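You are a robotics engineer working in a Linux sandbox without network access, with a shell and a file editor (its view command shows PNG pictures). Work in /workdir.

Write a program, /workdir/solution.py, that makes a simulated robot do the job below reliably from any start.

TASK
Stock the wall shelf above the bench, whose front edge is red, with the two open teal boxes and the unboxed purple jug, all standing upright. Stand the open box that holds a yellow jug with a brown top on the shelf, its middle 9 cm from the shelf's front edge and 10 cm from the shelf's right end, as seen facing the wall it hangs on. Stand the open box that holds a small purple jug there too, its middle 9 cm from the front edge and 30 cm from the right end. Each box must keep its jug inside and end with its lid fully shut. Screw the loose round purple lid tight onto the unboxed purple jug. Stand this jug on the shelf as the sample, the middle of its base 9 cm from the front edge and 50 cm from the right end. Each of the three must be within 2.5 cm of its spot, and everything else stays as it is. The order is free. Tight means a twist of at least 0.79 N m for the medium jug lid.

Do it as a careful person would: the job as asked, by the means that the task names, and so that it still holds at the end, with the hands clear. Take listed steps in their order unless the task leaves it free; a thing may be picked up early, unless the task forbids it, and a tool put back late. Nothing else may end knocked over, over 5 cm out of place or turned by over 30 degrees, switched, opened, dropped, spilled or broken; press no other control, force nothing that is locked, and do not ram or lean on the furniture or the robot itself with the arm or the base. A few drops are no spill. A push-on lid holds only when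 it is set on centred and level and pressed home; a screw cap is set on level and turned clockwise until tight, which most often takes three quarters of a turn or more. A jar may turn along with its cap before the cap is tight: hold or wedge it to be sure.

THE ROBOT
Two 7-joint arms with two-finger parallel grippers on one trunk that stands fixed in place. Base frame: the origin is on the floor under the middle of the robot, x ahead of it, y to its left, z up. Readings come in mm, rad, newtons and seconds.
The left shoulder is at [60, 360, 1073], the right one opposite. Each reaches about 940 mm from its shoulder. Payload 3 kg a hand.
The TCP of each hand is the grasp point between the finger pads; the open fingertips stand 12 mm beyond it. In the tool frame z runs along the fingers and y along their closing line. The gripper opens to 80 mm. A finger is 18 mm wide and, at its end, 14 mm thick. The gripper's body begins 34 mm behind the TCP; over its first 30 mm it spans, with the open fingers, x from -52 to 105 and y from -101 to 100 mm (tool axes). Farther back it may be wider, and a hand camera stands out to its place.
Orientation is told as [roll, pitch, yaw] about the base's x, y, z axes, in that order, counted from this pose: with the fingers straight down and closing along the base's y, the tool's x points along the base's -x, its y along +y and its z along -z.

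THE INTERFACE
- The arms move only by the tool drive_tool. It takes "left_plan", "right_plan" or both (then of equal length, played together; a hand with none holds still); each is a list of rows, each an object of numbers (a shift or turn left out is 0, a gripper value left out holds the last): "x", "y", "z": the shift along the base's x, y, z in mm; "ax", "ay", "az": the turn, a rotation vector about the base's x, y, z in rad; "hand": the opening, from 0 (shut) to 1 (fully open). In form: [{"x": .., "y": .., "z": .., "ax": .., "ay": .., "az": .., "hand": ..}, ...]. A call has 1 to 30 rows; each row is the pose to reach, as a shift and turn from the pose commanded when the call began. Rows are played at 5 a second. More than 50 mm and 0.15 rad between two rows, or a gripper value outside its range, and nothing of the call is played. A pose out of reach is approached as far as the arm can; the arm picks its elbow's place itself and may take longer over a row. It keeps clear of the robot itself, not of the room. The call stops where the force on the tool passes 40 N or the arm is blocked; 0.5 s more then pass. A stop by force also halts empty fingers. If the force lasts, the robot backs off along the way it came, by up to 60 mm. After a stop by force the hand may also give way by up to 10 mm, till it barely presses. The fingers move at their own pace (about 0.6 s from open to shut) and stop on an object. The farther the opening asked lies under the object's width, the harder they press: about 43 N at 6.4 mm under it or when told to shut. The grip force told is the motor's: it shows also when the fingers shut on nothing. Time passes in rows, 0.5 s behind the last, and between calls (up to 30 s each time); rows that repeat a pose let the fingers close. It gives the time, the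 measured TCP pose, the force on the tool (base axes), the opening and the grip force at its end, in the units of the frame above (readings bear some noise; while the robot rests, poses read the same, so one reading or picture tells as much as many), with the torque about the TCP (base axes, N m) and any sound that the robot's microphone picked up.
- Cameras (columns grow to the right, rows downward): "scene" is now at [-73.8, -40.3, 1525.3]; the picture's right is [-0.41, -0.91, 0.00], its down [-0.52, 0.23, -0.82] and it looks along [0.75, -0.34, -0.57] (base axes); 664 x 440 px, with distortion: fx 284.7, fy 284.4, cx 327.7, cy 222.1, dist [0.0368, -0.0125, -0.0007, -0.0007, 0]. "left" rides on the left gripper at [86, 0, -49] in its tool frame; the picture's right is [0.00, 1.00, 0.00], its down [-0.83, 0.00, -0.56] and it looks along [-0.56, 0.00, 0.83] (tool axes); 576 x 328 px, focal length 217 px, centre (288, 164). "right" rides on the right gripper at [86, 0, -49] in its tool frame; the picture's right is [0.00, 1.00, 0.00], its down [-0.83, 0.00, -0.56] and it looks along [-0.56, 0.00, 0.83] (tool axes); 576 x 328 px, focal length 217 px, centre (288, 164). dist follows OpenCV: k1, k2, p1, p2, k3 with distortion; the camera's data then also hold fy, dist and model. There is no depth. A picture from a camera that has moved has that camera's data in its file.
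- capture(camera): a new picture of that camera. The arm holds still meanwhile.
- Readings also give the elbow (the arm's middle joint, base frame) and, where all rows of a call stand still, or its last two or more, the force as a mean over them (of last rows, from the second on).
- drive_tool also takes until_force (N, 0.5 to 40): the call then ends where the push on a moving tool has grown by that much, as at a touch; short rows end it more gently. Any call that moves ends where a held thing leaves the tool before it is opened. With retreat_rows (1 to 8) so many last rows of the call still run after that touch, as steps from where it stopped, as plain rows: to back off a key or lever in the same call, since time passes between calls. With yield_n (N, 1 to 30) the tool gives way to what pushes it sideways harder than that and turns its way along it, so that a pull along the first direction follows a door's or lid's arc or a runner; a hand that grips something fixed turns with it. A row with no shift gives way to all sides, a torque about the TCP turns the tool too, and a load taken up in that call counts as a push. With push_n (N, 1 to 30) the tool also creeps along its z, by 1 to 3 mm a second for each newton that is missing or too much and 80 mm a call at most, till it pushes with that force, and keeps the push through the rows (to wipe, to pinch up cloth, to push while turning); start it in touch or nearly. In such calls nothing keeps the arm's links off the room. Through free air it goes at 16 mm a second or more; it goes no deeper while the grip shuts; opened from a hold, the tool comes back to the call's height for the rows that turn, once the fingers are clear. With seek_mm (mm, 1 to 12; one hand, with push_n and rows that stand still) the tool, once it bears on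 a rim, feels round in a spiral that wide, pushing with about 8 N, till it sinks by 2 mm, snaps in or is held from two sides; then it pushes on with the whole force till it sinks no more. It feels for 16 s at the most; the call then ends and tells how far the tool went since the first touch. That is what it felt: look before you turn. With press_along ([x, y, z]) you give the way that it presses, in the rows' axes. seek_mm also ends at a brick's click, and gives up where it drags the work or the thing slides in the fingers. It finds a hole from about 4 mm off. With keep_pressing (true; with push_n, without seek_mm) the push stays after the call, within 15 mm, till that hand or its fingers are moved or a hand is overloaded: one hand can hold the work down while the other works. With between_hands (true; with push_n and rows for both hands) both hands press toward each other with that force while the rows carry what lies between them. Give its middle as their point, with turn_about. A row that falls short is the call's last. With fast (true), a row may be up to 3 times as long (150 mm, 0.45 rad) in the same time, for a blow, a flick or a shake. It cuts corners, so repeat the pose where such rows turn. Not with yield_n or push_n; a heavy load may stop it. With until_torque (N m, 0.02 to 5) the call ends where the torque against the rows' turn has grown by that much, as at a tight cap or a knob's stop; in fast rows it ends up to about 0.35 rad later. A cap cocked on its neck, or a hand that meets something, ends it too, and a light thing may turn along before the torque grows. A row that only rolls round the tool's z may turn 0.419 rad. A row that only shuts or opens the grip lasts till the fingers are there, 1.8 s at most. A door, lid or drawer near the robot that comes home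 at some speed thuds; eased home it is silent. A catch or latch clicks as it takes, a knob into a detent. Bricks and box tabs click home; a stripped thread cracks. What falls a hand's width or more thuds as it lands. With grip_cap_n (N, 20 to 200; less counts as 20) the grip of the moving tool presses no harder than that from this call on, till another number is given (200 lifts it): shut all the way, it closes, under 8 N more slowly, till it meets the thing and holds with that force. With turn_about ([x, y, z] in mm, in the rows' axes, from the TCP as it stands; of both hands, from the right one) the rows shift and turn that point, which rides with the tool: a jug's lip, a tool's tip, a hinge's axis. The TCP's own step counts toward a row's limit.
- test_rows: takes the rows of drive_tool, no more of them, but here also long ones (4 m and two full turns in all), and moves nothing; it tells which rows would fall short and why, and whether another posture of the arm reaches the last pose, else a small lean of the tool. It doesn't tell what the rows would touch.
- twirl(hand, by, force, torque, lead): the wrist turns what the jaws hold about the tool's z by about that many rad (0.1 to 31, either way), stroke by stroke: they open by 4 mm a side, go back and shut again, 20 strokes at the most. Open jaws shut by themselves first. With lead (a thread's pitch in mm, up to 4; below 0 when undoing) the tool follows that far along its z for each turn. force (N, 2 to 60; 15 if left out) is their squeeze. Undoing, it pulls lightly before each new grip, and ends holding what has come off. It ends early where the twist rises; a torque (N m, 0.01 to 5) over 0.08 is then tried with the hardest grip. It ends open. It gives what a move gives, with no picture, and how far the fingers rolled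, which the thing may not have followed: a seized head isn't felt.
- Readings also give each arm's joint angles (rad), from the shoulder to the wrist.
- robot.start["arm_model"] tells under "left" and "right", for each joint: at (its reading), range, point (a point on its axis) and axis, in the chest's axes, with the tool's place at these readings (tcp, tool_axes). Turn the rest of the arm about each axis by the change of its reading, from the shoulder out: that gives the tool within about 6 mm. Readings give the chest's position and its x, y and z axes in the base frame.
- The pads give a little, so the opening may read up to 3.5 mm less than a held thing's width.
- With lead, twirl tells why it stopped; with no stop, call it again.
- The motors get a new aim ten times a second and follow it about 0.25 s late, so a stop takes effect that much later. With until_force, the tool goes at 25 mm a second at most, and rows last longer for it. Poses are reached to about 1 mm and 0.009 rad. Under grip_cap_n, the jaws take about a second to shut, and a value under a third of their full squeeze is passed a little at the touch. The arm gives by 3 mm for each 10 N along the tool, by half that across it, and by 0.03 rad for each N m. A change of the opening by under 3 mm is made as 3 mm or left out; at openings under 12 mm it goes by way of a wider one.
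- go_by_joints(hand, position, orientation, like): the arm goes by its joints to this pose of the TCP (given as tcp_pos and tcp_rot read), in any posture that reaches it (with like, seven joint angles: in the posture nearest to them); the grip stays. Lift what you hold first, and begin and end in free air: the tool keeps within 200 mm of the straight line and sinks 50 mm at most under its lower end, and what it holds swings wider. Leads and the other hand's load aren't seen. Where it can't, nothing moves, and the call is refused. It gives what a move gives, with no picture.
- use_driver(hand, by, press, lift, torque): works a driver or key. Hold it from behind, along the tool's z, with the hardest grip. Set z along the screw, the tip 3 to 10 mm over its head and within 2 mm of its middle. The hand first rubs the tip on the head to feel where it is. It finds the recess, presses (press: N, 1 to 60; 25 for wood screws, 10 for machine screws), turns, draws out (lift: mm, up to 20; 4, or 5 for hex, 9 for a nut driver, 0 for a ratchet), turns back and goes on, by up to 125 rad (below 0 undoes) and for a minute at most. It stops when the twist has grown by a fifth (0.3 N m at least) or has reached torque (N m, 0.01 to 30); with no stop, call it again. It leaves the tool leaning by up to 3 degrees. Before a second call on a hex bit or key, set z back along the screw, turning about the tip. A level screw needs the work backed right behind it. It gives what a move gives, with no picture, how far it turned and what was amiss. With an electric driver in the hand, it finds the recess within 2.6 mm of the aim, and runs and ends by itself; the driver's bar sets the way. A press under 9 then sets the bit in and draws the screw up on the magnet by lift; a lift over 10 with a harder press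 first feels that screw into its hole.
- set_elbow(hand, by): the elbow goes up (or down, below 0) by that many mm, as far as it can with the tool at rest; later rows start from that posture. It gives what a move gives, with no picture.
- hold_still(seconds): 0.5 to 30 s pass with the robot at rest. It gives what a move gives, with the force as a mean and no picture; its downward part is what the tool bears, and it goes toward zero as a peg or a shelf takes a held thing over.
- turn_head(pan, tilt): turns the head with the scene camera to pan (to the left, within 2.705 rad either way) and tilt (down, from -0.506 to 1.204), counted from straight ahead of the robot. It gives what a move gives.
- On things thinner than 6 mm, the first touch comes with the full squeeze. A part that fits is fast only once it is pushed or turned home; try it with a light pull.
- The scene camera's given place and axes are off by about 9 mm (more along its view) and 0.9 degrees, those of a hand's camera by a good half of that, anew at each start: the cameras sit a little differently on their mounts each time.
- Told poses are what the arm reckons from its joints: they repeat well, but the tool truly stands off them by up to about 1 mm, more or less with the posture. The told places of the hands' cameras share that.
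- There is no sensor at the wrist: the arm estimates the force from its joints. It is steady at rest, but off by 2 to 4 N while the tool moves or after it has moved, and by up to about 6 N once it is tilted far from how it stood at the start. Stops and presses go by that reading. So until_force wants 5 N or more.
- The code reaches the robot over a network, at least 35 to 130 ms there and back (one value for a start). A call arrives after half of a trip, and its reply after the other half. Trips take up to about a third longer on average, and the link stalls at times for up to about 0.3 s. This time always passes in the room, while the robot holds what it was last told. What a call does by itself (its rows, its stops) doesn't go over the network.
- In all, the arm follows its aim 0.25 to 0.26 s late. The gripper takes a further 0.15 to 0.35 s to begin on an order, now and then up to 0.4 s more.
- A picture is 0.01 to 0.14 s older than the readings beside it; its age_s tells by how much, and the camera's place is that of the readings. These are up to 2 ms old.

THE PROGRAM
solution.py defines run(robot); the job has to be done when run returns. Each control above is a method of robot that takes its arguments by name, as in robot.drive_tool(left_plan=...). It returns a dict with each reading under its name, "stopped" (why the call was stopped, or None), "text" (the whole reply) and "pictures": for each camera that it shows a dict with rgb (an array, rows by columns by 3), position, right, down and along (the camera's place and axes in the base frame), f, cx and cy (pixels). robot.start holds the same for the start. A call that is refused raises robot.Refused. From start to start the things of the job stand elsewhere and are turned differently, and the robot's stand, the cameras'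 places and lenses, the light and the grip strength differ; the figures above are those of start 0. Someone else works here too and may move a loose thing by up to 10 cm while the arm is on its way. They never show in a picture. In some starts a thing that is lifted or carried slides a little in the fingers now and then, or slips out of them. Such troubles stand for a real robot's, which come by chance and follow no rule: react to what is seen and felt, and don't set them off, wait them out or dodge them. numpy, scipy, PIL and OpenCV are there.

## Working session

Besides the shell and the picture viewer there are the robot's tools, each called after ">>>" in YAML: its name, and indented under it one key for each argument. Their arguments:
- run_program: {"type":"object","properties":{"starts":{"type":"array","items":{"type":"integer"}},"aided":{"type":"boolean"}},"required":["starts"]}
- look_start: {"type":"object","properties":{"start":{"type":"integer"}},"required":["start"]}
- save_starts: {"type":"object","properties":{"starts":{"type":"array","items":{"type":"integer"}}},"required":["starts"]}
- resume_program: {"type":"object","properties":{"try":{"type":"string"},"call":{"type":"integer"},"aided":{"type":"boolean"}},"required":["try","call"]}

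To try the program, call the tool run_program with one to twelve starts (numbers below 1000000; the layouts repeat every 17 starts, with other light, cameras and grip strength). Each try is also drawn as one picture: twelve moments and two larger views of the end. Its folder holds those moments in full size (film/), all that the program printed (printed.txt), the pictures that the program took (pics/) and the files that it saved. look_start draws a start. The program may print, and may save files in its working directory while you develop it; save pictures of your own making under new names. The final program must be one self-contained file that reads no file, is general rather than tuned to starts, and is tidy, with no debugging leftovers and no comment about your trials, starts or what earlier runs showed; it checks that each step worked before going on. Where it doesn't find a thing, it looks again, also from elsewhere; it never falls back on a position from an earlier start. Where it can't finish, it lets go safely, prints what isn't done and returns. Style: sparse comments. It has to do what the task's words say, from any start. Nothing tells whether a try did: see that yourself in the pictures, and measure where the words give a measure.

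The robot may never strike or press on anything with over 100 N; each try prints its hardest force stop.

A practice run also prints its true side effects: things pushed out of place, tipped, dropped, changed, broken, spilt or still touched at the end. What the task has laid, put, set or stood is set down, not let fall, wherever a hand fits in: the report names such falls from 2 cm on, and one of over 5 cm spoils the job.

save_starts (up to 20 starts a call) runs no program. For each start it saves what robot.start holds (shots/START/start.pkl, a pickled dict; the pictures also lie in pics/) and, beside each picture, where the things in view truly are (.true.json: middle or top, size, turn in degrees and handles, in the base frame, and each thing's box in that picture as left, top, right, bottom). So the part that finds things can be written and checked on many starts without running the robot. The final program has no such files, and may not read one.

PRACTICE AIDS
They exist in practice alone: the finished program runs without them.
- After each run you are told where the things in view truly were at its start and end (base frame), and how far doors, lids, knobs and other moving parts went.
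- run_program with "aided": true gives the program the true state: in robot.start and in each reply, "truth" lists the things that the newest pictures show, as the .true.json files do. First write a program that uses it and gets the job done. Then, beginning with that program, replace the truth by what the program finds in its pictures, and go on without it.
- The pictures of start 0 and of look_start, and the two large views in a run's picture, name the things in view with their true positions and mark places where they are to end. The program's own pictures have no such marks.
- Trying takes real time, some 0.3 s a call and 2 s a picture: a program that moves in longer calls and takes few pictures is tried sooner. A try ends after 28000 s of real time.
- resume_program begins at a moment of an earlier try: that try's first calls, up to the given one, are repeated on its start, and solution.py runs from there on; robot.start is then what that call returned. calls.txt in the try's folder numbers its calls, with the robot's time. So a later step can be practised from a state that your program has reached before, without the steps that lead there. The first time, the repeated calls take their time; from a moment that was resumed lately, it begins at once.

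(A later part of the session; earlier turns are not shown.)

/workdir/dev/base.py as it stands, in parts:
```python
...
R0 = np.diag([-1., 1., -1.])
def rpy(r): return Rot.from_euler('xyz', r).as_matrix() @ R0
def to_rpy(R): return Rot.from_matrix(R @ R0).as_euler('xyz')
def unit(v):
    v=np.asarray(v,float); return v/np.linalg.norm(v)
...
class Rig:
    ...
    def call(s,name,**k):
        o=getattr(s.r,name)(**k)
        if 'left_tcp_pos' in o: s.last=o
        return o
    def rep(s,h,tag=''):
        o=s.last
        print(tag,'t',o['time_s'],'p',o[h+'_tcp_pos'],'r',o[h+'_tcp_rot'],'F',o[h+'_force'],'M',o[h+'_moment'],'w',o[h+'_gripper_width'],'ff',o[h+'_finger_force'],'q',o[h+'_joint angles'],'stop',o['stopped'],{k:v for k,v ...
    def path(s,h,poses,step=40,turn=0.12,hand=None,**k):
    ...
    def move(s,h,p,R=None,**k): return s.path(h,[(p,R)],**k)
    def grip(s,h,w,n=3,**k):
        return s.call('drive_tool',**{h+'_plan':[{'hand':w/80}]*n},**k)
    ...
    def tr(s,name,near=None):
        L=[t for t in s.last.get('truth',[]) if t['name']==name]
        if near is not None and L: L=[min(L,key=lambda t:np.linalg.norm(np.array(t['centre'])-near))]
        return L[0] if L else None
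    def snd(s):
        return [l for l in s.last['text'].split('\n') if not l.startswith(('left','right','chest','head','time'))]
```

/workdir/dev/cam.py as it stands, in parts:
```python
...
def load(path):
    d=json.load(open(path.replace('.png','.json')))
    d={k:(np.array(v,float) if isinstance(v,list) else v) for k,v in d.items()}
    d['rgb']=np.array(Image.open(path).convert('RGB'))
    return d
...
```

View /workdir/pics/a.png

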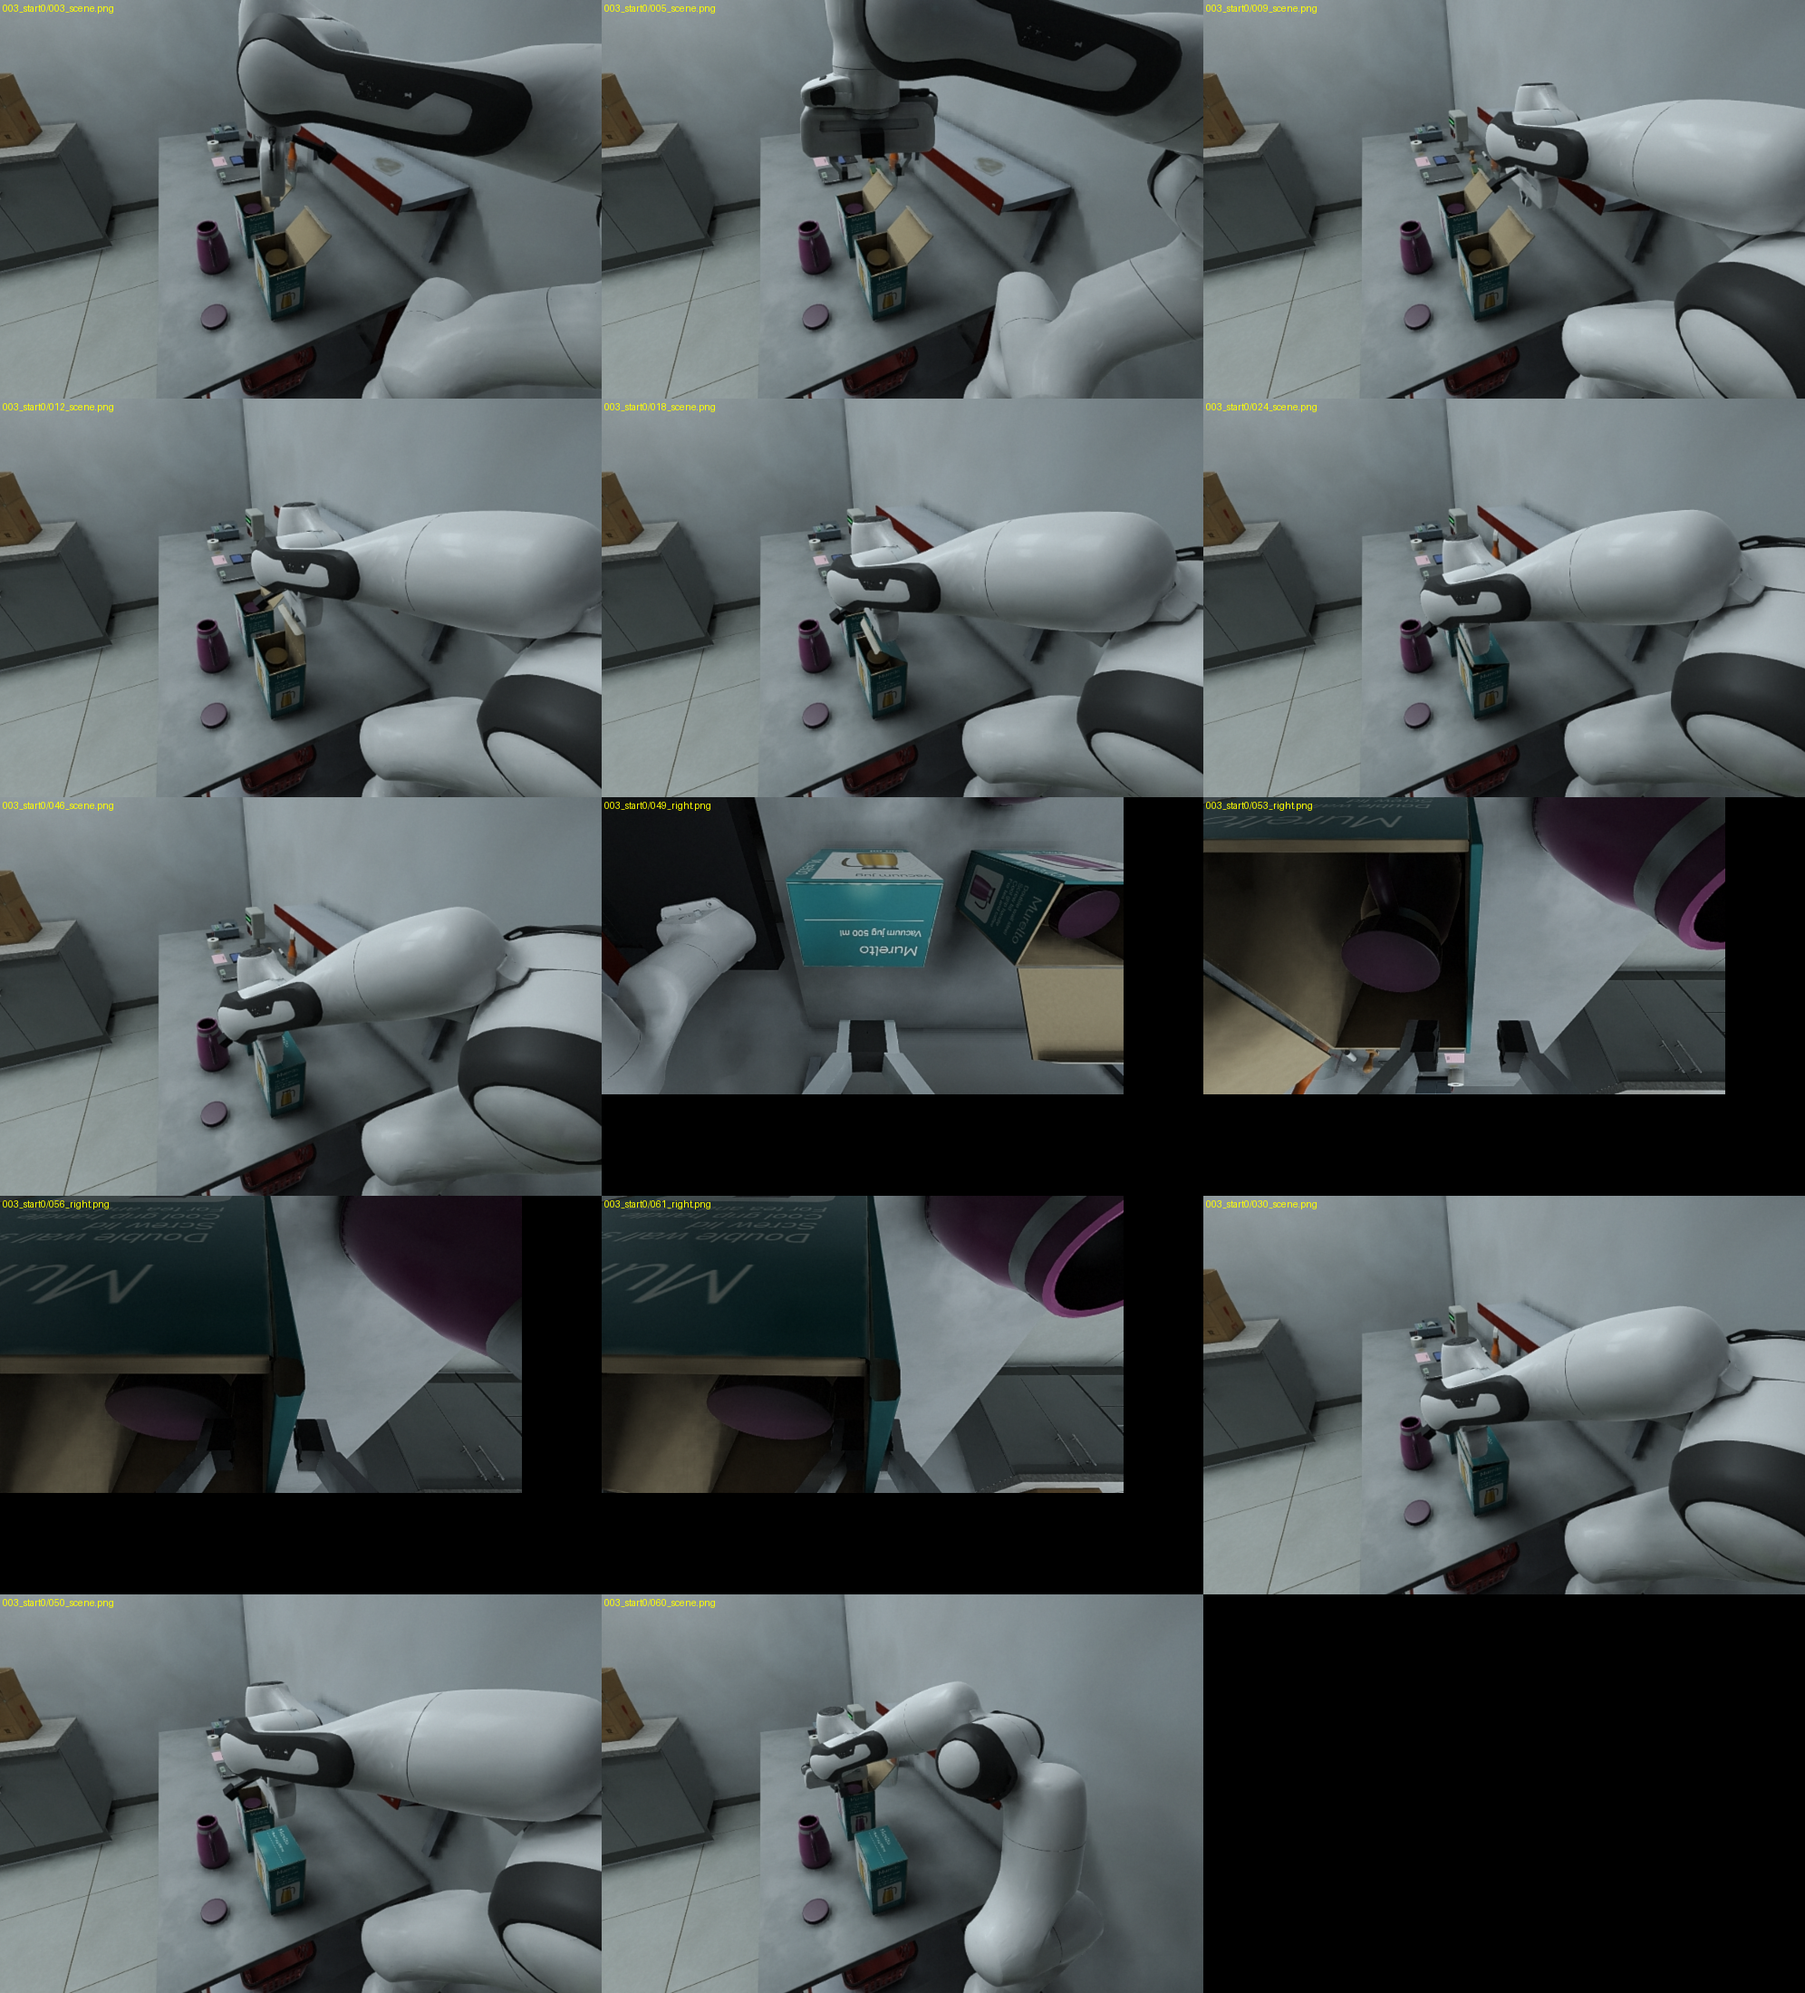

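```bash
cd /workdir; cat > dev/kin.py <<'E'
import numpy as np, pickle
from scipy.spatial.transform import Rotation as Rot
from scipy.optimize import least_squares
from base import rpy, to_rpy, unit, frame
M=pickle.load(open('/workdir/shots/0/start.pkl','rb'))['arm_model']
CH=np.array([0,0,1073.])
def chain(h,q):
    m=M[h]; R=np.eye(3); t=np.zeros(3); P=[];A=[]
    for i in range(7):
        a=unit(m['axis'][i]); p=np.array(m['point'][i])
        P.append(R@p+t+CH); A.append(R@a)
        Q=Rot.from_rotvec(a*(q[i]-m['at'][i])).as_matrix()
        t=R@(p-Q@p)+t; R=R@Q
    return np.array(P),np.array(A),R@np.array(m['tcp'])+t+CH,R@np.array(m['tool_axes']).T
def lim(h): return np.array(M[h]['range'])
def track(h,q,p,R,n=30):
    q=np.array(q,float); L=lim(h)
    for k in range(n):
        P,A,t,T=chain(h,q)
        e=np.r_[(p-t)/300,Rot.from_matrix(R@T.T).as_rotvec()]
        if np.linalg.norm(e)<1e-4: break
        J=np.vstack([np.cross(A,t-P).T/300,A.T])
        dq=J.T@np.linalg.solve(J@J.T+1e-4*np.eye(6),e)
        dq*=min(1,0.2/np.abs(dq).max())
        q=np.clip(q+dq,L[:,0]+.03,L[:,1]-.03)
    return q,np.linalg.norm(e)*300
def follow(h,q,poses):
    out=[]
    _,_,p,R=chain(h,q)
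    for g,G in poses:
        g=np.array(g,float); rv=Rot.from_matrix(G@R.T).as_rotvec()
        n=int(max(1,np.linalg.norm(g-p)/30,np.linalg.norm(rv)/.1))
        for i in range(1,n+1):
            q,e=track(h,q,p+(g-p)*i/n,Rot.from_rotvec(rv*i/n).as_matrix()@R); out.append((q,e))
        p,R=g,G
    return out
def grid(x,y,z,d=12):
    g=[np.linspace(a,b,max(2,int((b-a)/d)+2)) for a,b in (x,y,z)]
    G=np.stack(np.meshgrid(*g,indexing='ij'),-1).reshape(-1,3)
    on=np.zeros(len(G),bool)
    for k,(a,b) in enumerate((x,y,z)): on|=(G[:,k]==a)|(G[:,k]==b)
    return G[on]
HAND=np.vstack([grid((-24,24),(-101,101),(-60,-34)),grid((-32,32),(-101,101),(-110,-60)),grid((-52,-24),(-18,18),(-90,-50)),grid((70,106),(-20,20),(-75,-36)),grid((30,80),(-10,10),(-100,-65))])
def spheres(h,q):
    P,A,t,T=chain(h,q); S=[]
    def cap(a,b,r,n=4):
        for s in np.linspace(0,1,n): S.append([*(a+(b-a)*s),r])
    cap(P[1]-A[1]*65,P[1]+A[1]*65,65); cap(P[1],P[2],62,7); cap(P[3]-A[3]*58,P[3]+A[3]*58,60)
    f=P[4]-A[4]*384*np.sign(A[4]@(P[4]-P[3])); cap(f,f+(P[4]-f)*.45,62,5)
    side=-A[5] if h=='right' else A[5]
    side=A[5]*np.sign(1)
    cap(f+(P[4]-f)*.5+side*50,P[4]+side*85,45,5); cap(P[4]+side*30,P[4]-side*5,55,2)
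    cap(P[6]-T[:,2]*140,P[6]-T[:,2]*30,48,5)
    return np.array(S),HAND@T.T+t
def boxd(pts,lo,hi):
    d=np.maximum(np.array(lo)-pts,pts-np.array(hi))
    return np.linalg.norm(np.maximum(d,0),axis=1)+np.minimum(d.max(1),0)
def clear(h,q,obs):
    S,H=spheres(h,q); r={}
    for n,(lo,hi) in obs.items():
        r[n]=(min((boxd(S[:,:3],lo,hi)-S[:,3])),boxd(H,lo,hi).min())
    return r
def room(Y,b1=False,b2=False,jug=False):
    o={'wall':([-900,Y-500,0],[2000,Y-130,3000]),'shelf':([275,Y-130,1175],[1115,Y+90,1200]),'lip':([275,Y+88,1172],[1115,Y+95,1220]),'bench':([260,Y-130,780],[1500,Y+685,820])}
    if b1:o['b1']=([301,Y-53,1200],[449,Y+53,1394])
    if b2:o['b2']=([501,Y-53,1200],[649,Y+53,1394])
    if jug:o['jug']=([692,Y-51,1200],[826,Y+51,1380])
    return o
def tool(tilt,yaw,roll=0):
    return Rot.from_euler('zyz',np.radians([roll,-tilt,yaw])).as_matrix()@np.diag([-1.,1,-1])
E
cd dev; python3 - <<'E'
from kin import *
np.set_printoptions(precision=2,suppress=True,linewidth=200)
q0=M['right']['at']
P,A,t,T=chain('right',[-0.042, 0.291, 0.412, 1.81, -0.23, 0.885, 0.482]); print(t,to_rpy(T),P,A[5])
for q,e in follow('right',q0,[([380,-200,1250],rpy([0,0,0]))])[-1:]: print(q,e)
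print(tool(50,-40))
def summary(out,obs,h='right'):
    m={}
    for q,e in out:
        for n,v in clear(h,q,obs).items(): m[n]=np.minimum(m.get(n,[999,999]),v)
    return 'err %.1f'%max(e for q,e in out),out[-1][0],{n:v.round().astype(int).tolist() for n,v in m.items() if v.min()<80}
for Y in (-535,-685):
  for tilt in (50,60):
    for yaw in (-35,-50,-65):
      for roll in (0,180):
        R=tool(tilt,yaw,roll)
        q=follow('right',q0,[([500,Y+300,1300],tool(20,0,roll/2)),([700,Y+250,1400],R)])[-1][0]
        out=follow('right',q,[([775,Y+140,1410],R),([775,Y,1410],R),([775,Y,1372],R)])
        print(Y,tilt,yaw,roll,*summary(out,room(Y,1,1)))
E
```

```text
[ 689.95 -149.99 1053.24] [ 0.01 -0.2  -0.01] [[  60.   -360.   1073.  ]
 [  60.   -360.   1073.  ]
 [ 150.53 -363.81 1375.72]
 [ 224.3  -333.86 1354.04]
 [ 572.13 -191.03 1240.38]
 [ 572.13 -191.03 1240.38]
 [ 670.11 -150.47 1151.25]] [-0.45  0.89 -0.09]
[ 0.09 -0.64  0.26  2.19  0.15  1.58  0.3 ] 0.0028181979437760895
[[-0.49  0.64  0.59]
 [ 0.41  0.77 -0.49]
 [-0.77  0.   -0.64]]
-535 50 -35 0 err 0.0 [-0.48  0.21  0.34  1.36 -0.56  0.83  0.66] {'wall': [139, 53], 'b1': [13, 184], 'b2': [7, 5]}
-535 50 -35 180 err 0.0 [ 0.14  0.21 -0.39  1.38 -0.33  0.78 -2.59] {'wall': [139, 53], 'b1': [32, 184], 'b2': [5, 5]}
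-535 50 -50 0 err 0.0 [-0.48  0.3   0.46  1.21 -0.82  1.08  0.97] {'wall': [143, 73], 'shelf': [74, 114], 'lip': [54, 94], 'b1': [5, 183], 'b2': [32, 1]}
-535 50 -50 180 err 0.0 [ 0.1   0.28 -0.3   1.24 -0.54  0.99 -2.28] {'wall': [158, 73], 'lip': [78, 146], 'b1': [31, 183], 'b2': [31, 1]}
-535 50 -65 0 err 790.0 [ 0.27  1.7   0.06  0.13 -1.29  2.18 -0.18] {'shelf': [-26, 152], 'lip': [-37, 132], 'bench': [-11, -20], 'b1': [5, 200], 'b2': [48, 26]}
-535 50 -65 180 err 3.5 [ 0.38  0.48 -0.72  1.02 -0.38  1.21 -2.16] {'shelf': [67, 164], 'lip': [46, 145], 'b1': [23, 192], 'b2': [59, 3]}
-535 60 -35 0 err 0.0 [-0.56  0.16  0.39  1.5  -0.77  0.61  0.84] {'wall': [137, 57], 'b1': [5, 177], 'b2': [-20, -5]}
-535 60 -35 180 err 0.0 [ 0.14  0.16 -0.38  1.52 -0.57  0.55 -2.39] {'wall': [143, 57], 'b1': [21, 177], 'b2': [-23, -5]}
-535 60 -50 0 err 0.0 [-0.56  0.24  0.51  1.37 -1.02  0.93  1.13] {'wall': [144, 78], 'lip': [74, 79], 'b1': [16, 177], 'b2': [14, -6]}
-535 60 -50 180 err 0.0 [ 0.11  0.22 -0.29  1.39 -0.79  0.83 -2.09] {'wall': [168, 78], 'b1': [39, 177], 'b2': [13, -6]}
-535 60 -65 0 err 0.0 [-0.49  0.38  0.61  1.16 -1.21  1.3   1.3 ] {'shelf': [51, 98], 'lip': [31, 78], 'b1': [-15, 188], 'b2': [49, -5]}
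-535 60 -65 180 err 0.0 [ 0.09  0.33 -0.21  1.18 -0.89  1.14 -1.92] {'lip': [63, 133], 'b1': [22, 188], 'b2': [49, -5]}
-685 50 -35 0 err 0.0 [-0.43  0.38  0.04  1.14 -0.25  0.78  0.31] {'wall': [139, 53], 'b1': [71, 184], 'b2': [9, 5]}
-685 50 -35 180 err 0.0 [ 0.07  0.44 -0.67  1.14  0.19  0.78 -3.03] {'wall': [139, 53], 'b2': [18, 5]}
-685 50 -50 0 err 0.0 [-0.45  0.44  0.15  1.01 -0.57  0.96  0.68] {'wall': [158, 73], 'shelf': [74, 114], 'lip': [57, 94], 'b1': [76, 183], 'b2': [32, 1]}
-685 50 -50 180 err 0.0 [ 0.02  0.48 -0.59  1.03 -0.12  0.9  -2.63] {'wall': [158, 73], 'b2': [37, 1]}
-685 50 -65 0 err 19.2 [ 0.07  0.68 -0.81  0.76 -0.05  1.15  0.71] {'lip': [79, 94], 'b2': [63, 3]}
-685 50 -65 180 err 19.6 [-0.2   0.94 -0.76  0.18  0.1   1.41 -2.45] {'shelf': [36, 164], 'lip': [24, 145], 'b1': [62, 188], 'b2': [63, 3]}
-685 60 -35 0 err 0.0 [-0.51  0.31  0.11  1.33 -0.42  0.5   0.45] {'wall': [147, 57], 'b1': [64, 177], 'b2': [-15, -5]}
-685 60 -35 180 err 0.0 [ 0.08  0.36 -0.61  1.34  0.03  0.47 -2.94] {'wall': [147, 57], 'b2': [1, -5]}
-685 60 -50 0 err 0.0 [-0.53  0.36  0.21  1.21 -0.79  0.74  0.87] {'wall': [168, 78], 'lip': [91, 79], 'b1': [73, 177], 'b2': [14, -6]}
-685 60 -50 180 err 0.0 [ 0.06  0.39 -0.57  1.25 -0.38  0.64 -2.45] {'wall': [168, 78], 'b2': [20, -6]}
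-685 60 -65 0 err 0.0 [-0.5   0.47  0.31  1.01 -1.02  1.07  1.1 ] {'shelf': [74, 98], 'lip': [58, 78], 'b1': [80, 188], 'b2': [50, -5]}
-685 60 -65 180 err 0.0 [ 0.02  0.48 -0.5   1.05 -0.57  0.92 -2.17] {'b2': [52, -5]}
```

```bash
cd /workdir/dev; cat > s1.py <<'E'
from kin import *
np.set_printoptions(precision=2,suppress=True,linewidth=200)
q0=M['right']['at']
FING=np.vstack([grid((-9,9),(-14,14),(-10,12),4),grid((-10,10),(-24,24),(-34,-22),5),grid((-9,9),(-19,19),(-22,-10),5)])
def lid_d(pts,H,a):
    a=np.radians(a); d=np.array([0,np.cos(a),np.sin(a)]); n=np.array([0,-np.sin(a),np.cos(a)])
    L=np.column_stack([(pts-H)[:,0],(pts-H)@d,(pts-H)@n])
    return np.minimum(boxd(L,[-73.5,0,-3],[73.5,105,0]),boxd(L,[-70,98,-20],[70,102,0])),L
def contact(R,H,a,r,ov):
    ar=np.radians(a); d=np.array([0,np.cos(ar),np.sin(ar)]); n=np.array([0,-np.sin(ar),np.cos(ar)])
    p=H+[-73.5+ov,0,0]+r*d
    _,L=lid_d(FING@R.T+p,H,a)
    m=(L[:,0]>-73.5)&(L[:,1]<105)
    return p-n*L[m,2].min()
if __name__=='__main__':
  for tilt in (45,55,65):
    for yaw in (-25,-35,-45):
      for roll in (-60,-75,-90,-105):
       for r,ov in ((80,15),):
        R=tool(tilt,yaw,roll); H=np.array([375,-535-52.5,1393]); ms=[]
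        for a in (115,105,90,70,50,30,15,0):
            p=contact(R,H,a,r,ov)
            if a==115: p=p+[0,-10,-4]
            h=HAND@R.T+p
            ms.append([lid_d(h,H,a)[0].min(),boxd(h,[301.5,-587.5,1200],[448.5,-482.5,1393]).min(),min(h[:,1].min(),(FING@R.T+p)[:,1].min())+665])
        print(tilt,yaw,roll,np.min(ms,0).round(),end=' | ')
      print()
E
python3 s1.py
```

```text
45 -25 -60 [ -1.  32. -37.] | 45 -25 -75 [ -2.  31. -31.] | 45 -25 -90 [ -1.  30. -33.] | 45 -25 -105 [ -1.  31. -52.] | 
45 -35 -60 [ -1.  29. -28.] | 45 -35 -75 [ -2.  29. -25.] | 45 -35 -90 [ -2.  28. -40.] | 45 -35 -105 [ -1.  30. -58.] | 
45 -45 -60 [ -2.  29. -21.] | 45 -45 -75 [ -2.  28. -29.] | 45 -45 -90 [ -2.  27. -47.] | 45 -45 -105 [ -2.  18. -64.] | 
55 -25 -60 [ -1.  21. -35.] | 55 -25 -75 [ -2.  26. -29.] | 55 -25 -90 [ -1.  25. -27.] | 55 -25 -105 [ -1.  26. -45.] | 
55 -35 -60 [ -1.  15. -26.] | 55 -35 -75 [ -1.  24. -22.] | 55 -35 -90 [ -0.  23. -31.] | 55 -35 -105 [ -2.  21. -47.] | 
55 -45 -60 [ -2.  15. -16.] | 55 -45 -75 [ -1.  22. -19.] | 55 -45 -90 [ -2.  22. -34.] | 55 -45 -105 [ -1.   7. -50.] | 
65 -25 -60 [ -1.   8. -39.] | 65 -25 -75 [ -1.  21. -28.] | 65 -25 -90 [ -1.  20. -24.] | 65 -25 -105 [  0.  21. -36.] | 
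65 -35 -60 [ -1.   3. -25.] | 65 -35 -75 [ -1.  19. -19.] | 65 -35 -90 [ -2.  18. -23.] | 65 -35 -105 [ -1.  11. -36.] | 
65 -45 -60 [ -1.   3. -19.] | 65 -45 -75 [ -1.  17. -17.] | 65 -45 -90 [ -2.  16. -23.] | 65 -45 -105 [ -1.  -2. -36.] | 
```

```bash
cd /workdir/dev; cat > s2.py <<'E'
from s1 import *
import itertools
def wrist_dist(p,R):
    j=p-R[:,2]*207-np.array([60,-360,1073]); a=j@R[:,2]; return np.hypot(a,np.sqrt(j@j-a*a)-88)
def ev(tilt,yaw,roll,r,ov,angs=(104,90,70,50,30,15,0)):
    R=tool(tilt,yaw,roll); H=np.array([575,-685-52.5,1393]); ms=[]
    for a in angs:
        rr=r if a>60 else min(r,r-(60-a)/3)
        try: p=contact(R,H,a,rr,ov)
        except ValueError: return None
        _,L=lid_d(FING@R.T+p,H,a)
        depth=np.minimum(L[:,0]+73.5,105-L[:,1]).max()
        if a==angs[0]: p=p+[0,-8,0]
        h=HAND@R.T+p
        w=p-R[:,2]*np.array([[130],[240]])
        ms.append([lid_d(h,H,a)[0].min(),boxd(h,H+[-73.5,0,-193],H+[73.5,105,0]).min(),min(h[:,1].min(),(FING@R.T+p)[:,1].min(),w[:,1].min()-55)+815,depth,(705-wrist_dist(p,R))])
    return np.min(ms,0)
if __name__=='__main__':
  res=[]
  for tilt,yaw,roll,r,ov in itertools.product((25,35,45,55,65,75),(-10,-25,-40,-55,-70,-85),(30,15,0,-15,-30,-45,-60,-75,-90,-105,-120,165,180,195),(75,85,95),(8,18,40)):
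    if wrist_dist(np.array([510,-775,1480]),tool(tilt,yaw,roll))>705: continue
    m=ev(tilt,yaw,roll,r,ov,(104,))
    if m is None or m.min()<5: continue
    m=ev(tilt,yaw,roll,r,ov)
    if m is not None: res.append((m.min(),tilt,yaw,roll,r,ov,m.round()))
  res.sort(key=lambda t:-t[0])
  for t in res[:25]: print(*t[1:])
E
time python3 s2.py
```

```text
real	0m2.732s
user	0m2.810s
sys	0m0.068s
```

```bash
cd /workdir/dev; python3 - <<'E'
from s2 import *
for c in [(40,-65,0,95,18),(55,-25,-90,85,8),(65,-25,-90,75,8),(75,-25,-90,75,8),(40,-80,0,95,18)]:
    for a in (104,95,70,30,0): print(c,a,ev(*c,(a,)).round())
print(tool(55,-25,-90), tool(0,0,30))
E
```

```text
(40, -65, 0, 95, 18) 104 [ -1.  43. -29.  26.  28.]
(40, -65, 0, 95, 18) 95 [-1. 52. -9. 25. 29.]
(40, -65, 0, 95, 18) 70 [10. 56. 45. 23. 45.]
(40, -65, 0, 95, 18) 30 [15. 47. 96. 31. 91.]
(40, -65, 0, 95, 18) 0 [ 26.  26. 105.  37. 125.]
(55, -25, -90, 85, 8) 104 [  8.  58.  -4.  23. 101.]
(55, -25, -90, 85, 8) 95 [  8.  61.  12.  23. 105.]
(55, -25, -90, 85, 8) 70 [ 11.  62.  50.  23. 121.]
(55, -25, -90, 85, 8) 30 [ 19.  46.  90.  27. 162.]
(55, -25, -90, 85, 8) 0 [ 26.  26. 100.  28. 194.]
(65, -25, -90, 75, 8) 104 [  6.  41.  -1.  26. 139.]
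(65, -25, -90, 75, 8) 95 [  7.  43.  15.  26. 144.]
(65, -25, -90, 75, 8) 70 [  8.  44.  49.  25. 159.]
(65, -25, -90, 75, 8) 30 [ 17.  33.  85.  27. 196.]
(65, -25, -90, 75, 8) 0 [ 22.  22.  93.  27. 222.]
(75, -25, -90, 75, 8) 104 [  9.  30.   5.  24. 166.]
(75, -25, -90, 75, 8) 95 [ 11.  31.  19.  24. 171.]
(75, -25, -90, 75, 8) 70 [  8.  31.  52.  24. 186.]
(75, -25, -90, 75, 8) 30 [ 14.  25.  89.  26. 224.]
(75, -25, -90, 75, 8) 0 [ 18.  18.  96.  26. 249.]
(40, -80, 0, 95, 18) 104 [-2. 43. -3. 25. 13.]
(40, -80, 0, 95, 18) 95 [-0. 52. 18. 25. 15.]
(40, -80, 0, 95, 18) 70 [13. 54. 71. 24. 30.]
(40, -80, 0, 95, 18) 30 [ 14.  46. 119.  32.  73.]
(40, -80, 0, 95, 18) 0 [ 26.  26. 128.  34. 105.]
[[ 0.42  0.52  0.74]
 [ 0.91 -0.24 -0.35]
 [-0.    0.82 -0.57]] [[-0.87 -0.5   0.  ]
 [-0.5   0.87  0.  ]
 [ 0.    0.   -1.  ]]
```

```bash
cd /workdir/dev; python3 - <<'E'
from s2 import *
res=[]
for tilt,yaw,roll,r,ov in itertools.product((45,55,65,75,85),(-10,-15,-20,-25,-30,-40),(-60,-75,-85,-95,-105),(55,65,75,85),(-4,0,4)):
    m=ev(tilt,yaw,roll,r,ov,(104,))
    if m is None or m.min()<8: continue
    m=ev(tilt,yaw,roll,r,ov,(104,90,70,50))
    if m is not None: res.append((m.min(),tilt,yaw,roll,r,ov,m.round()))
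res.sort(key=lambda t:-t[0])
for t in res[:14]: print(*t[1:])
for c in [(75,-25,-85,65,0),(65,-25,-85,65,0)]:
    for a in (110,104,98,90,70,50,30,0): print(c,a,ev(*c,(a,)).round())
for Y in (-535,-685):
  for X in (575,375):
    for c in [(75,-25,-85),(65,-25,-85)]:
        R=tool(*c); H=np.array([X,Y-52.5,1393])
        q=follow('right',q0,[([X,Y+200,1400],tool(10,0,0)),([X,Y+52,1450],tool(10,0,0))])[-1][0]
        out=follow('right',q,[([X-110,Y+52,1480],R),([X-110,Y-90,1460],R),([X-73,Y-90,1460],R),([X-73,Y,1460],R),([X-60,Y+20,1405],R)])
        m={}
        for q,e in out:
            for n,v in clear('right',q,room(Y)).items(): m[n]=np.minimum(m.get(n,[999,999]),v)
        Q=np.array([q for q,e in out]); print(Y,X,c,round(max(e for q,e in out)),Q.min(0),Q.max(0),{n:v.round().astype(int).tolist() for n,v in m.items() if v.min()<80})
E
```

```text
85 -30 -85 75 0 [ 16.  25.  17.  16. 195.]
85 -25 -85 55 0 [ 17.  24.  17.  16. 207.]
85 -30 -85 65 0 [ 15.  24.  19.  16. 202.]
85 -30 -95 55 0 [ 16.  19.  24.  15. 211.]
85 -30 -95 65 0 [ 17.  19.  21.  15. 204.]
85 -30 -95 75 0 [ 17.  20.  19.  15. 196.]
85 -25 -95 55 0 [ 18.  23.  18.  15. 208.]
85 -25 -95 65 0 [ 20.  23.  15.  15. 201.]
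85 -25 -95 55 4 [ 15.  19.  16.  19. 205.]
75 -30 -95 75 0 [ 15.  30.  16.  17. 177.]
85 -30 -95 85 0 [ 19.  20.  17.  15. 188.]
75 -30 -75 75 -4 [ 16.  34.  16.  15. 178.]
85 -25 -85 65 0 [ 19.  27.  15.  16. 200.]
85 -30 -85 55 0 [ 14.  24.  22.  16. 209.]
(75, -25, -85, 65, 0) 110 [ 14.  37.   6.  18. 179.]
(75, -25, -85, 65, 0) 104 [ 13.  38.  13.  18. 180.]
(75, -25, -85, 65, 0) 98 [ 14.  38.  21.  18. 182.]
(75, -25, -85, 65, 0) 90 [ 15.  39.  31.  18. 187.]
(75, -25, -85, 65, 0) 70 [ 12.  39.  52.  18. 197.]
(75, -25, -85, 65, 0) 50 [ 18.  37.  70.  18. 212.]
(75, -25, -85, 65, 0) 30 [ 15.  28.  81.  18. 228.]
(75, -25, -85, 65, 0) 0 [ 14.  14.  87.  18. 248.]
(65, -25, -85, 65, 0) 110 [  6.  44.   1.  19. 152.]
(65, -25, -85, 65, 0) 104 [  8.  47.   9.  19. 154.]
(65, -25, -85, 65, 0) 98 [ 10.  49.  17.  19. 156.]
(65, -25, -85, 65, 0) 90 [ 10.  50.  28.  19. 160.]
(65, -25, -85, 65, 0) 70 [  9.  50.  49.  19. 170.]
(65, -25, -85, 65, 0) 50 [ 18.  46.  67.  19. 184.]
(65, -25, -85, 65, 0) 30 [ 17.  37.  78.  19. 200.]
(65, -25, -85, 65, 0) 0 [ 19.  19.  84.  19. 221.]
-535 575 (75, -25, -85) 0 [-0.66 -0.87 -0.18  1.09  0.1   0.08 -0.17] [-0.1   0.01  0.29  2.44  0.35  1.82  1.38] {'wall': [45, 12]}
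-535 575 (65, -25, -85) 0 [-0.61 -0.83 -0.18  1.08  0.09  0.34 -0.16] [-0.09  0.02  0.22  2.35  0.21  1.83  1.48] {'wall': [42, 10]}
-535 375 (75, -25, -85) 0 [-0.69 -1.39 -0.25  1.65 -0.07  0.48 -0.14] [ 0.03 -0.59  0.04  2.72  0.41  1.84  1.16] {'wall': [45, 12]}
-535 375 (65, -25, -85) 0 [-0.69 -1.31 -0.24  1.65 -0.07  0.71 -0.13] [ 0.03 -0.59  0.02  2.6   0.3   1.85  1.22] {'wall': [42, 10]}
-685 575 (75, -25, -85) 0 [-0.78 -0.63 -0.14  0.84  0.16  0.11 -0.43] [-0.49  0.22  0.15  2.22  0.89  1.9   0.82] {'wall': [45, 12]}
-685 575 (65, -25, -85) 0 [-0.8  -0.61 -0.11  0.83  0.16  0.35 -0.42] [-0.49  0.23  0.13  2.17  0.62  1.9   1.02] {'wall': [42, 10]}
-685 375 (75, -25, -85) 0 [-0.61 -1.09 -0.59  1.43 -0.09  0.35 -0.44] [ 0.08 -0.41 -0.24  2.55  0.43  1.86  0.88] {'wall': [45, 12]}
-685 375 (65, -25, -85) 0 [-0.62 -1.03 -0.58  1.43 -0.1   0.58 -0.44] [ 0.08 -0.4  -0.24  2.45  0.31  1.86  0.99] {'wall': [42, 10]}
```

```bash
cd /workdir; cat >> dev/base.py <<'E'
def tool(tilt,yaw,roll=0):
    return Rot.from_euler('zyz',np.radians([roll,-tilt,yaw])).as_matrix()@R0
def dirn(a): return np.array([np.cos(np.radians(a)),np.sin(np.radians(a)),0])
UP=np.array([0,0,1.])
E
cd dev; python3 - <<'E'
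from kin import *
np.set_printoptions(precision=2,suppress=True,linewidth=200)
for by in (-200,-350):
  for tilt in (50,60):
    for yaw in (-45,-60,-75):
        h=-np.array([np.cos(np.radians(yaw)),np.sin(np.radians(yaw)),0]); R=tool(tilt,yaw)
        p=np.array([620,by+215,915])+76*h
        out=follow('left',M['left']['at'],[([380,330,1250],tool(0,-20)),(p+h*60+[0,0,150],R),(p+h*60,R),(p,R)])
        Q=np.array([q for q,e in out]); L=lim('left')
        print(by,tilt,yaw,round(max(e for q,e in out)),Q[-1],np.minimum(Q-L[:,0],L[:,1]-Q).min(0),clear('left',Q[-1],room(by-335))['bench'])
E
cd ..; cat > dev/e3.py <<'E'
def run(robot):
    g=Rig(robot)
    g.move('left',[380,330,1250],tool(0,-20))
    jug=g.tr('medium vacuum jug'); by=g.tr('small jug box')['centre'][1]
    J=np.array(jug['centre'])-16*dirn(jug['yaw']); J[2]=820
    g.path('right',[([450,by+100,1250],tool(0,0)),(J+UP*260,tool(0,-45))]); g.cap('right')
    g.move('right',J+UP*171,until_force=8); g.grip('right',0); g.rep('right','neck')
    W=np.array([620,by+215,820.])
    g.path('right',[(J+UP*183,None),(W+UP*183,tool(0,-105))],step=15); g.call('hold_still',seconds=1); g.rep('right','held'); g.cap('right'); print(g.tr('medium vacuum jug'))
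    g.move('right',W+UP*165,until_force=7); g.rep('right','down'); g.grip('right',80)
    g.move('right',W+UP*260); g.cap('right'); print(g.tr('medium vacuum jug'))
    g.move('right',[420,by+200,1050],tool(0,-60)); g.cap('right')
    C=np.array(g.tr('medium jug lid')['centre']); C[2]=820
    R=tool(0,60)
    g.move('right',C+UP*200,R); g.move('right',C+UP*60,R); g.cap('right')
    g.move('right',C+UP*5,R,until_force=6); g.rep('right','bench')
    g.move('right',C+UP*14,R); g.grip('right',0); g.rep('right','cap')
    g.move('right',C+UP*260,R); g.cap('right'); print(g.tr('medium jug lid'))
    g.move('right',W+UP*260,R)
    jug=g.tr('medium vacuum jug'); h=dirn(jug['yaw']); J=np.array(jug['centre'])-16*h; J[2]=820
    L=tool(55,jug['yaw']+180); p=J+75*h+UP*97
    g.path('left',[(p+h*60+UP*100,L),(p+h*50,L)],hand=.5); g.cap('left')
    g.move('left',p,L,until_force=8); g.grip('left',0); g.rep('left','handle'); g.cap('left'); g.cap('scene')
    g.cap('right'); jug=g.tr('medium vacuum jug'); print(jug); h=dirn(jug['yaw']); J=np.array(jug['centre'])-16*h; J[2]=820
    g.move('right',J+UP*215,R); g.move('right',J+UP*215,R); g.cap('right'); g.rep('right','above')
    g.move('right',J+UP*170,R,until_force=6); g.rep('right','touch'); print(g.tr('medium jug lid'),g.snd())
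    g.call('drive_tool',right_plan=[{}]*5,push_n=10,seek_mm=4); g.rep('right','seek'); print(g.tr('medium jug lid'),g.snd())
    for k in range(3):
        g.call('twirl',hand='right',by=6,force=30,torque=1.0,lead=3); g.rep('right','twirl'); g.rep('left'); print(g.tr('medium jug lid'),g.tr('medium vacuum jug'),g.snd())
    g.cap('scene')
E
cat dev/base.py dev/e3.py > solution.py
```

```text
-200 50 -45 22 [ 2.72 -0.59 -2.21  2.5   0.07 -0.54 -0.65] [0.15 0.91 0.65 0.32 2.6  0.03 1.26] (np.float64(113.13767492369257), np.float64(36.939628693457394))
-200 50 -60 0 [ 2.4  -0.79 -1.99  2.45  0.02 -0.27 -1.01] [0.46 0.92 0.87 0.41 2.61 0.31 1.26] (np.float64(131.36051493133593), np.float64(37.12524902655387))
-200 50 -75 0 [ 2.3  -0.89 -1.93  2.32  0.03  0.07 -1.3 ] [0.56 0.83 0.93 0.53 2.61 0.64 1.26] (np.float64(133.87153688604883), np.float64(45.00156351952649))
-200 60 -45 104 [ 2.59 -0.83 -2.1   2.52  0.02 -0.55 -0.83] [0.28 0.88 0.77 0.26 2.56 0.03 1.26] (np.float64(82.37028637979839), np.float64(-0.12501965169553841))
-200 60 -60 0 [ 2.33 -1.   -1.98  2.46 -0.16 -0.4  -1.05] [0.53 0.72 0.89 0.35 2.61 0.18 1.26] (np.float64(107.44227741195465), np.float64(21.201290172065683))
-200 60 -75 0 [ 2.21 -1.13 -1.89  2.34 -0.09  0.01 -1.35] [0.66 0.59 0.98 0.48 2.61 0.58 1.26] (np.float64(118.78941224708248), np.float64(25.709593935767842))
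-350 50 -45 103 [ 2.83 -0.92 -2.02  2.11  0.79 -0.55 -1.33] [0.03 0.81 0.81 0.46 2.05 0.03 1.26] (np.float64(132.72207622919234), np.float64(51.2768493971017))
-350 50 -60 65 [ 2.83 -0.82 -2.09  2.15  0.57 -0.35 -1.3 ] [0.03 0.9  0.78 0.51 2.29 0.18 1.26] (np.float64(140.71472266888256), np.float64(59.354442946361104))
-350 50 -75 0 [ 2.83 -0.84 -2.09  2.07  0.47 -0.02 -1.45] [0.03 0.89 0.77 0.58 2.31 0.54 1.26] (np.float64(133.87058740005045), np.float64(44.992141662525626))
-350 60 -45 120 [ 0.62  0.61  0.06  2.22 -0.12 -0.55  0.  ] [1.24 0.92 1.8  0.39 2.26 0.03 1.26] (np.float64(89.85242951901199), np.float64(-2.18362931310196))
-350 60 -60 5 [ 2.83 -0.98 -2.09  2.2   0.07 -0.51 -1.01] [0.03 0.74 0.77 0.44 2.61 0.03 1.26] (np.float64(108.44795617971215), np.float64(21.20133389295563))
-350 60 -75 0 [ 2.67 -1.11 -1.95  2.12  0.16 -0.15 -1.4 ] [0.19 0.62 0.91 0.52 2.58 0.43 1.26] (np.float64(118.78941209239204), np.float64(25.70959433449057))
```

>>> run_program:
  starts: [0]
  aided: true

```text
start 0: the program ran to its end; ended at 78 s after 39 calls; force stops 0; side effects: display jug is still touched; picture: runs/004_start0/film.png
truly, at the start (base frame, mm): small jug box middle [680.0, -200.0, 916.0], turned 180.0 degrees; display shelf top [695.0, -555.0, 1200.0], turned 90.0 degrees; small jug box lid middle [680.0, -288.0, 1053.0], turned to 133.7 degrees (shut 0.0, open 170.0); small jug box middle [420.0, -200.0, 916.0], turned 180.0 degrees; small jug box lid middle [420.0, -288.0, 1053.0], turned to 133.7 degrees (shut 0.0, open 170.0); medium vacuum jug middle [612.0, -34.0, 907.0], turned -180.0 degrees
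truly, at the end (base frame, mm): small jug box middle [680.0, -200.0, 916.0], turned 180.0 degrees; small jug box lid middle [680.0, -288.0, 1053.0], turned to 133.7 degrees (shut 0.0, open 170.0); small jug box middle [420.0, -200.0, 916.0], turned 180.0 degrees; small jug box lid middle [420.0, -288.0, 1053.0], turned to 133.7 degrees (shut 0.0, open 170.0); medium vacuum jug middle [613.0, 29.0, 907.0], turned 120.0 degrees; medium jug lid middle [615.0, 16.0, 997.0], turned -10.0 degrees; small jug lid middle [695.0, -200.0, 968.0], turned 180.0 degrees; small jug lid middle [435.0, -200.0, 968.0], turned 180.0 degrees; small vacuum jug middle [419.0, -200.0, 898.0], turned 180.0 degrees
truly, parts that move: small jug box lid turns from 0 (shut) to 170 (open) degrees: 133.7 at the start, 133.7 to 133.7 on the way, 133.7 at the end; small jug box lid turns from 0 (shut) to 170 (open) degrees: 133.7 at the start, 133.7 to 133.7 on the way, 133.7 at the end; shopping basket right handle turns from 90 (shut) to -12 (open) degrees: 90 at the start, 90 to 90 on the way, 90 at the end
552, -0.726, 1.339, 2.08] stop the grip shut on nothing {}
 t 74.1 p [584.2, 80.0, 917.9] r [0.0, -0.96, -1.04] F [0.7, -1.0, -0.9] M [-0.11, -0.03, 0.08] w 12.3 ff 42.6 q [2.37, -0.881, -1.983, 2.454, -0.08, -0.342, -1.005] stop the grip shut on nothing {}
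{'name': 'medium jug lid', 'centre': [615.0, 16.0, 997.0], 'size': [72.0, 72.0, 16.0], 'yaw': -10.0, 'tilt': 17, 'foot_top_z': [978.0, 1016.0]} {'name': 'medium vacuum jug', 'centre': [613.0, 29.0, 907.0], 'size': [134.0, 102.0, 175.0], 'yaw': 120.0, 'tilt': 0, 'foot_top_z': [820.0, 995.0]} ['the right upper arm leant on something, up to 24 N', 'hardest press of base, trunk or arm so far: 47 N', 'stops so far: 5', 'fingers rolled: 1.745', 'strokes: 2', 'stopped: the grip shut on nothing']
twirl t 76.2 p [616.4, 13.8, 1050.7] r [0.009, -0.018, -1.084] F [2.3, -0.3, -0.1] M [-0.12, 0.24, 0.0] w 0.0 ff 31.5 q [2.854, -0.744, -1.941, 1.552, -0.726, 1.339, 2.08] stop the jaws are shut, and hold nothing {}
 t 76.2 p [584.2, 80.0, 917.9] r [0.0, -0.96, -1.04] F [0.6, -1.1, -0.8] M [-0.14, 0.0, 0.09] w 12.3 ff 42.7 q [2.37, -0.881, -1.983, 2.454, -0.08, -0.342, -1.005] stop the jaws are shut, and hold nothing {}
{'name': 'medium jug lid', 'centre': [615.0, 16.0, 997.0], 'size': [72.0, 72.0, 16.0], 'yaw': -10.0, 'tilt': 17, 'foot_top_z': [978.0, 1016.0]} {'name': 'medium vacuum jug', 'centre': [613.0, 29.0, 907.0], 'size': [134.0, 102.0, 175.0], 'yaw': 120.0, 'tilt': 0, 'foot_top_z': [820.0, 995.0]} ['hardest press of base, trunk or arm so far: 47 N', 'stops so far: 5', 'fingers rolled: 0.0', 'strokes: 0', 'stopped: the jaws are shut, and hold nothing']
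twirl t 78.2 p [616.4, 13.8, 1050.7] r [0.009, -0.018, -1.084] F [2.3, -0.2, -0.2] M [-0.13, 0.23, 0.0] w 0.0 ff 31.9 q [2.854, -0.744, -1.941, 1.552, -0.726, 1.339, 2.08] stop the jaws are shut, and hold nothing {}
 t 78.2 p [584.2, 80.0, 917.9] r [0.0, -0.96, -1.04] F [0.7, -0.9, -0.9] M [-0.14, -0.03, 0.09] w 12.3 ff 42.8 q [2.37, -0.881, -1.983, 2.454, -0.08, -0.342, -1.005] stop the jaws are shut, and hold nothing {}
{'name': 'medium jug lid', 'centre': [615.0, 16.0, 997.0], 'size': [72.0, 72.0, 16.0], 'yaw': -10.0, 'tilt': 17, 'foot_top_z': [978.0, 1016.0]} {'name': 'medium vacuum jug', 'centre': [613.0, 29.0, 907.0], 'size': [134.0, 102.0, 175.0], 'yaw': 120.0, 'tilt': 0, 'foot_top_z': [820.0, 995.0]} ['hardest press of base, trunk or arm so far: 47 N', 'stops so far: 5', 'fingers rolled: 0.0', 'strokes: 0', 'stopped: the jaws are shut, and hold nothing']
```

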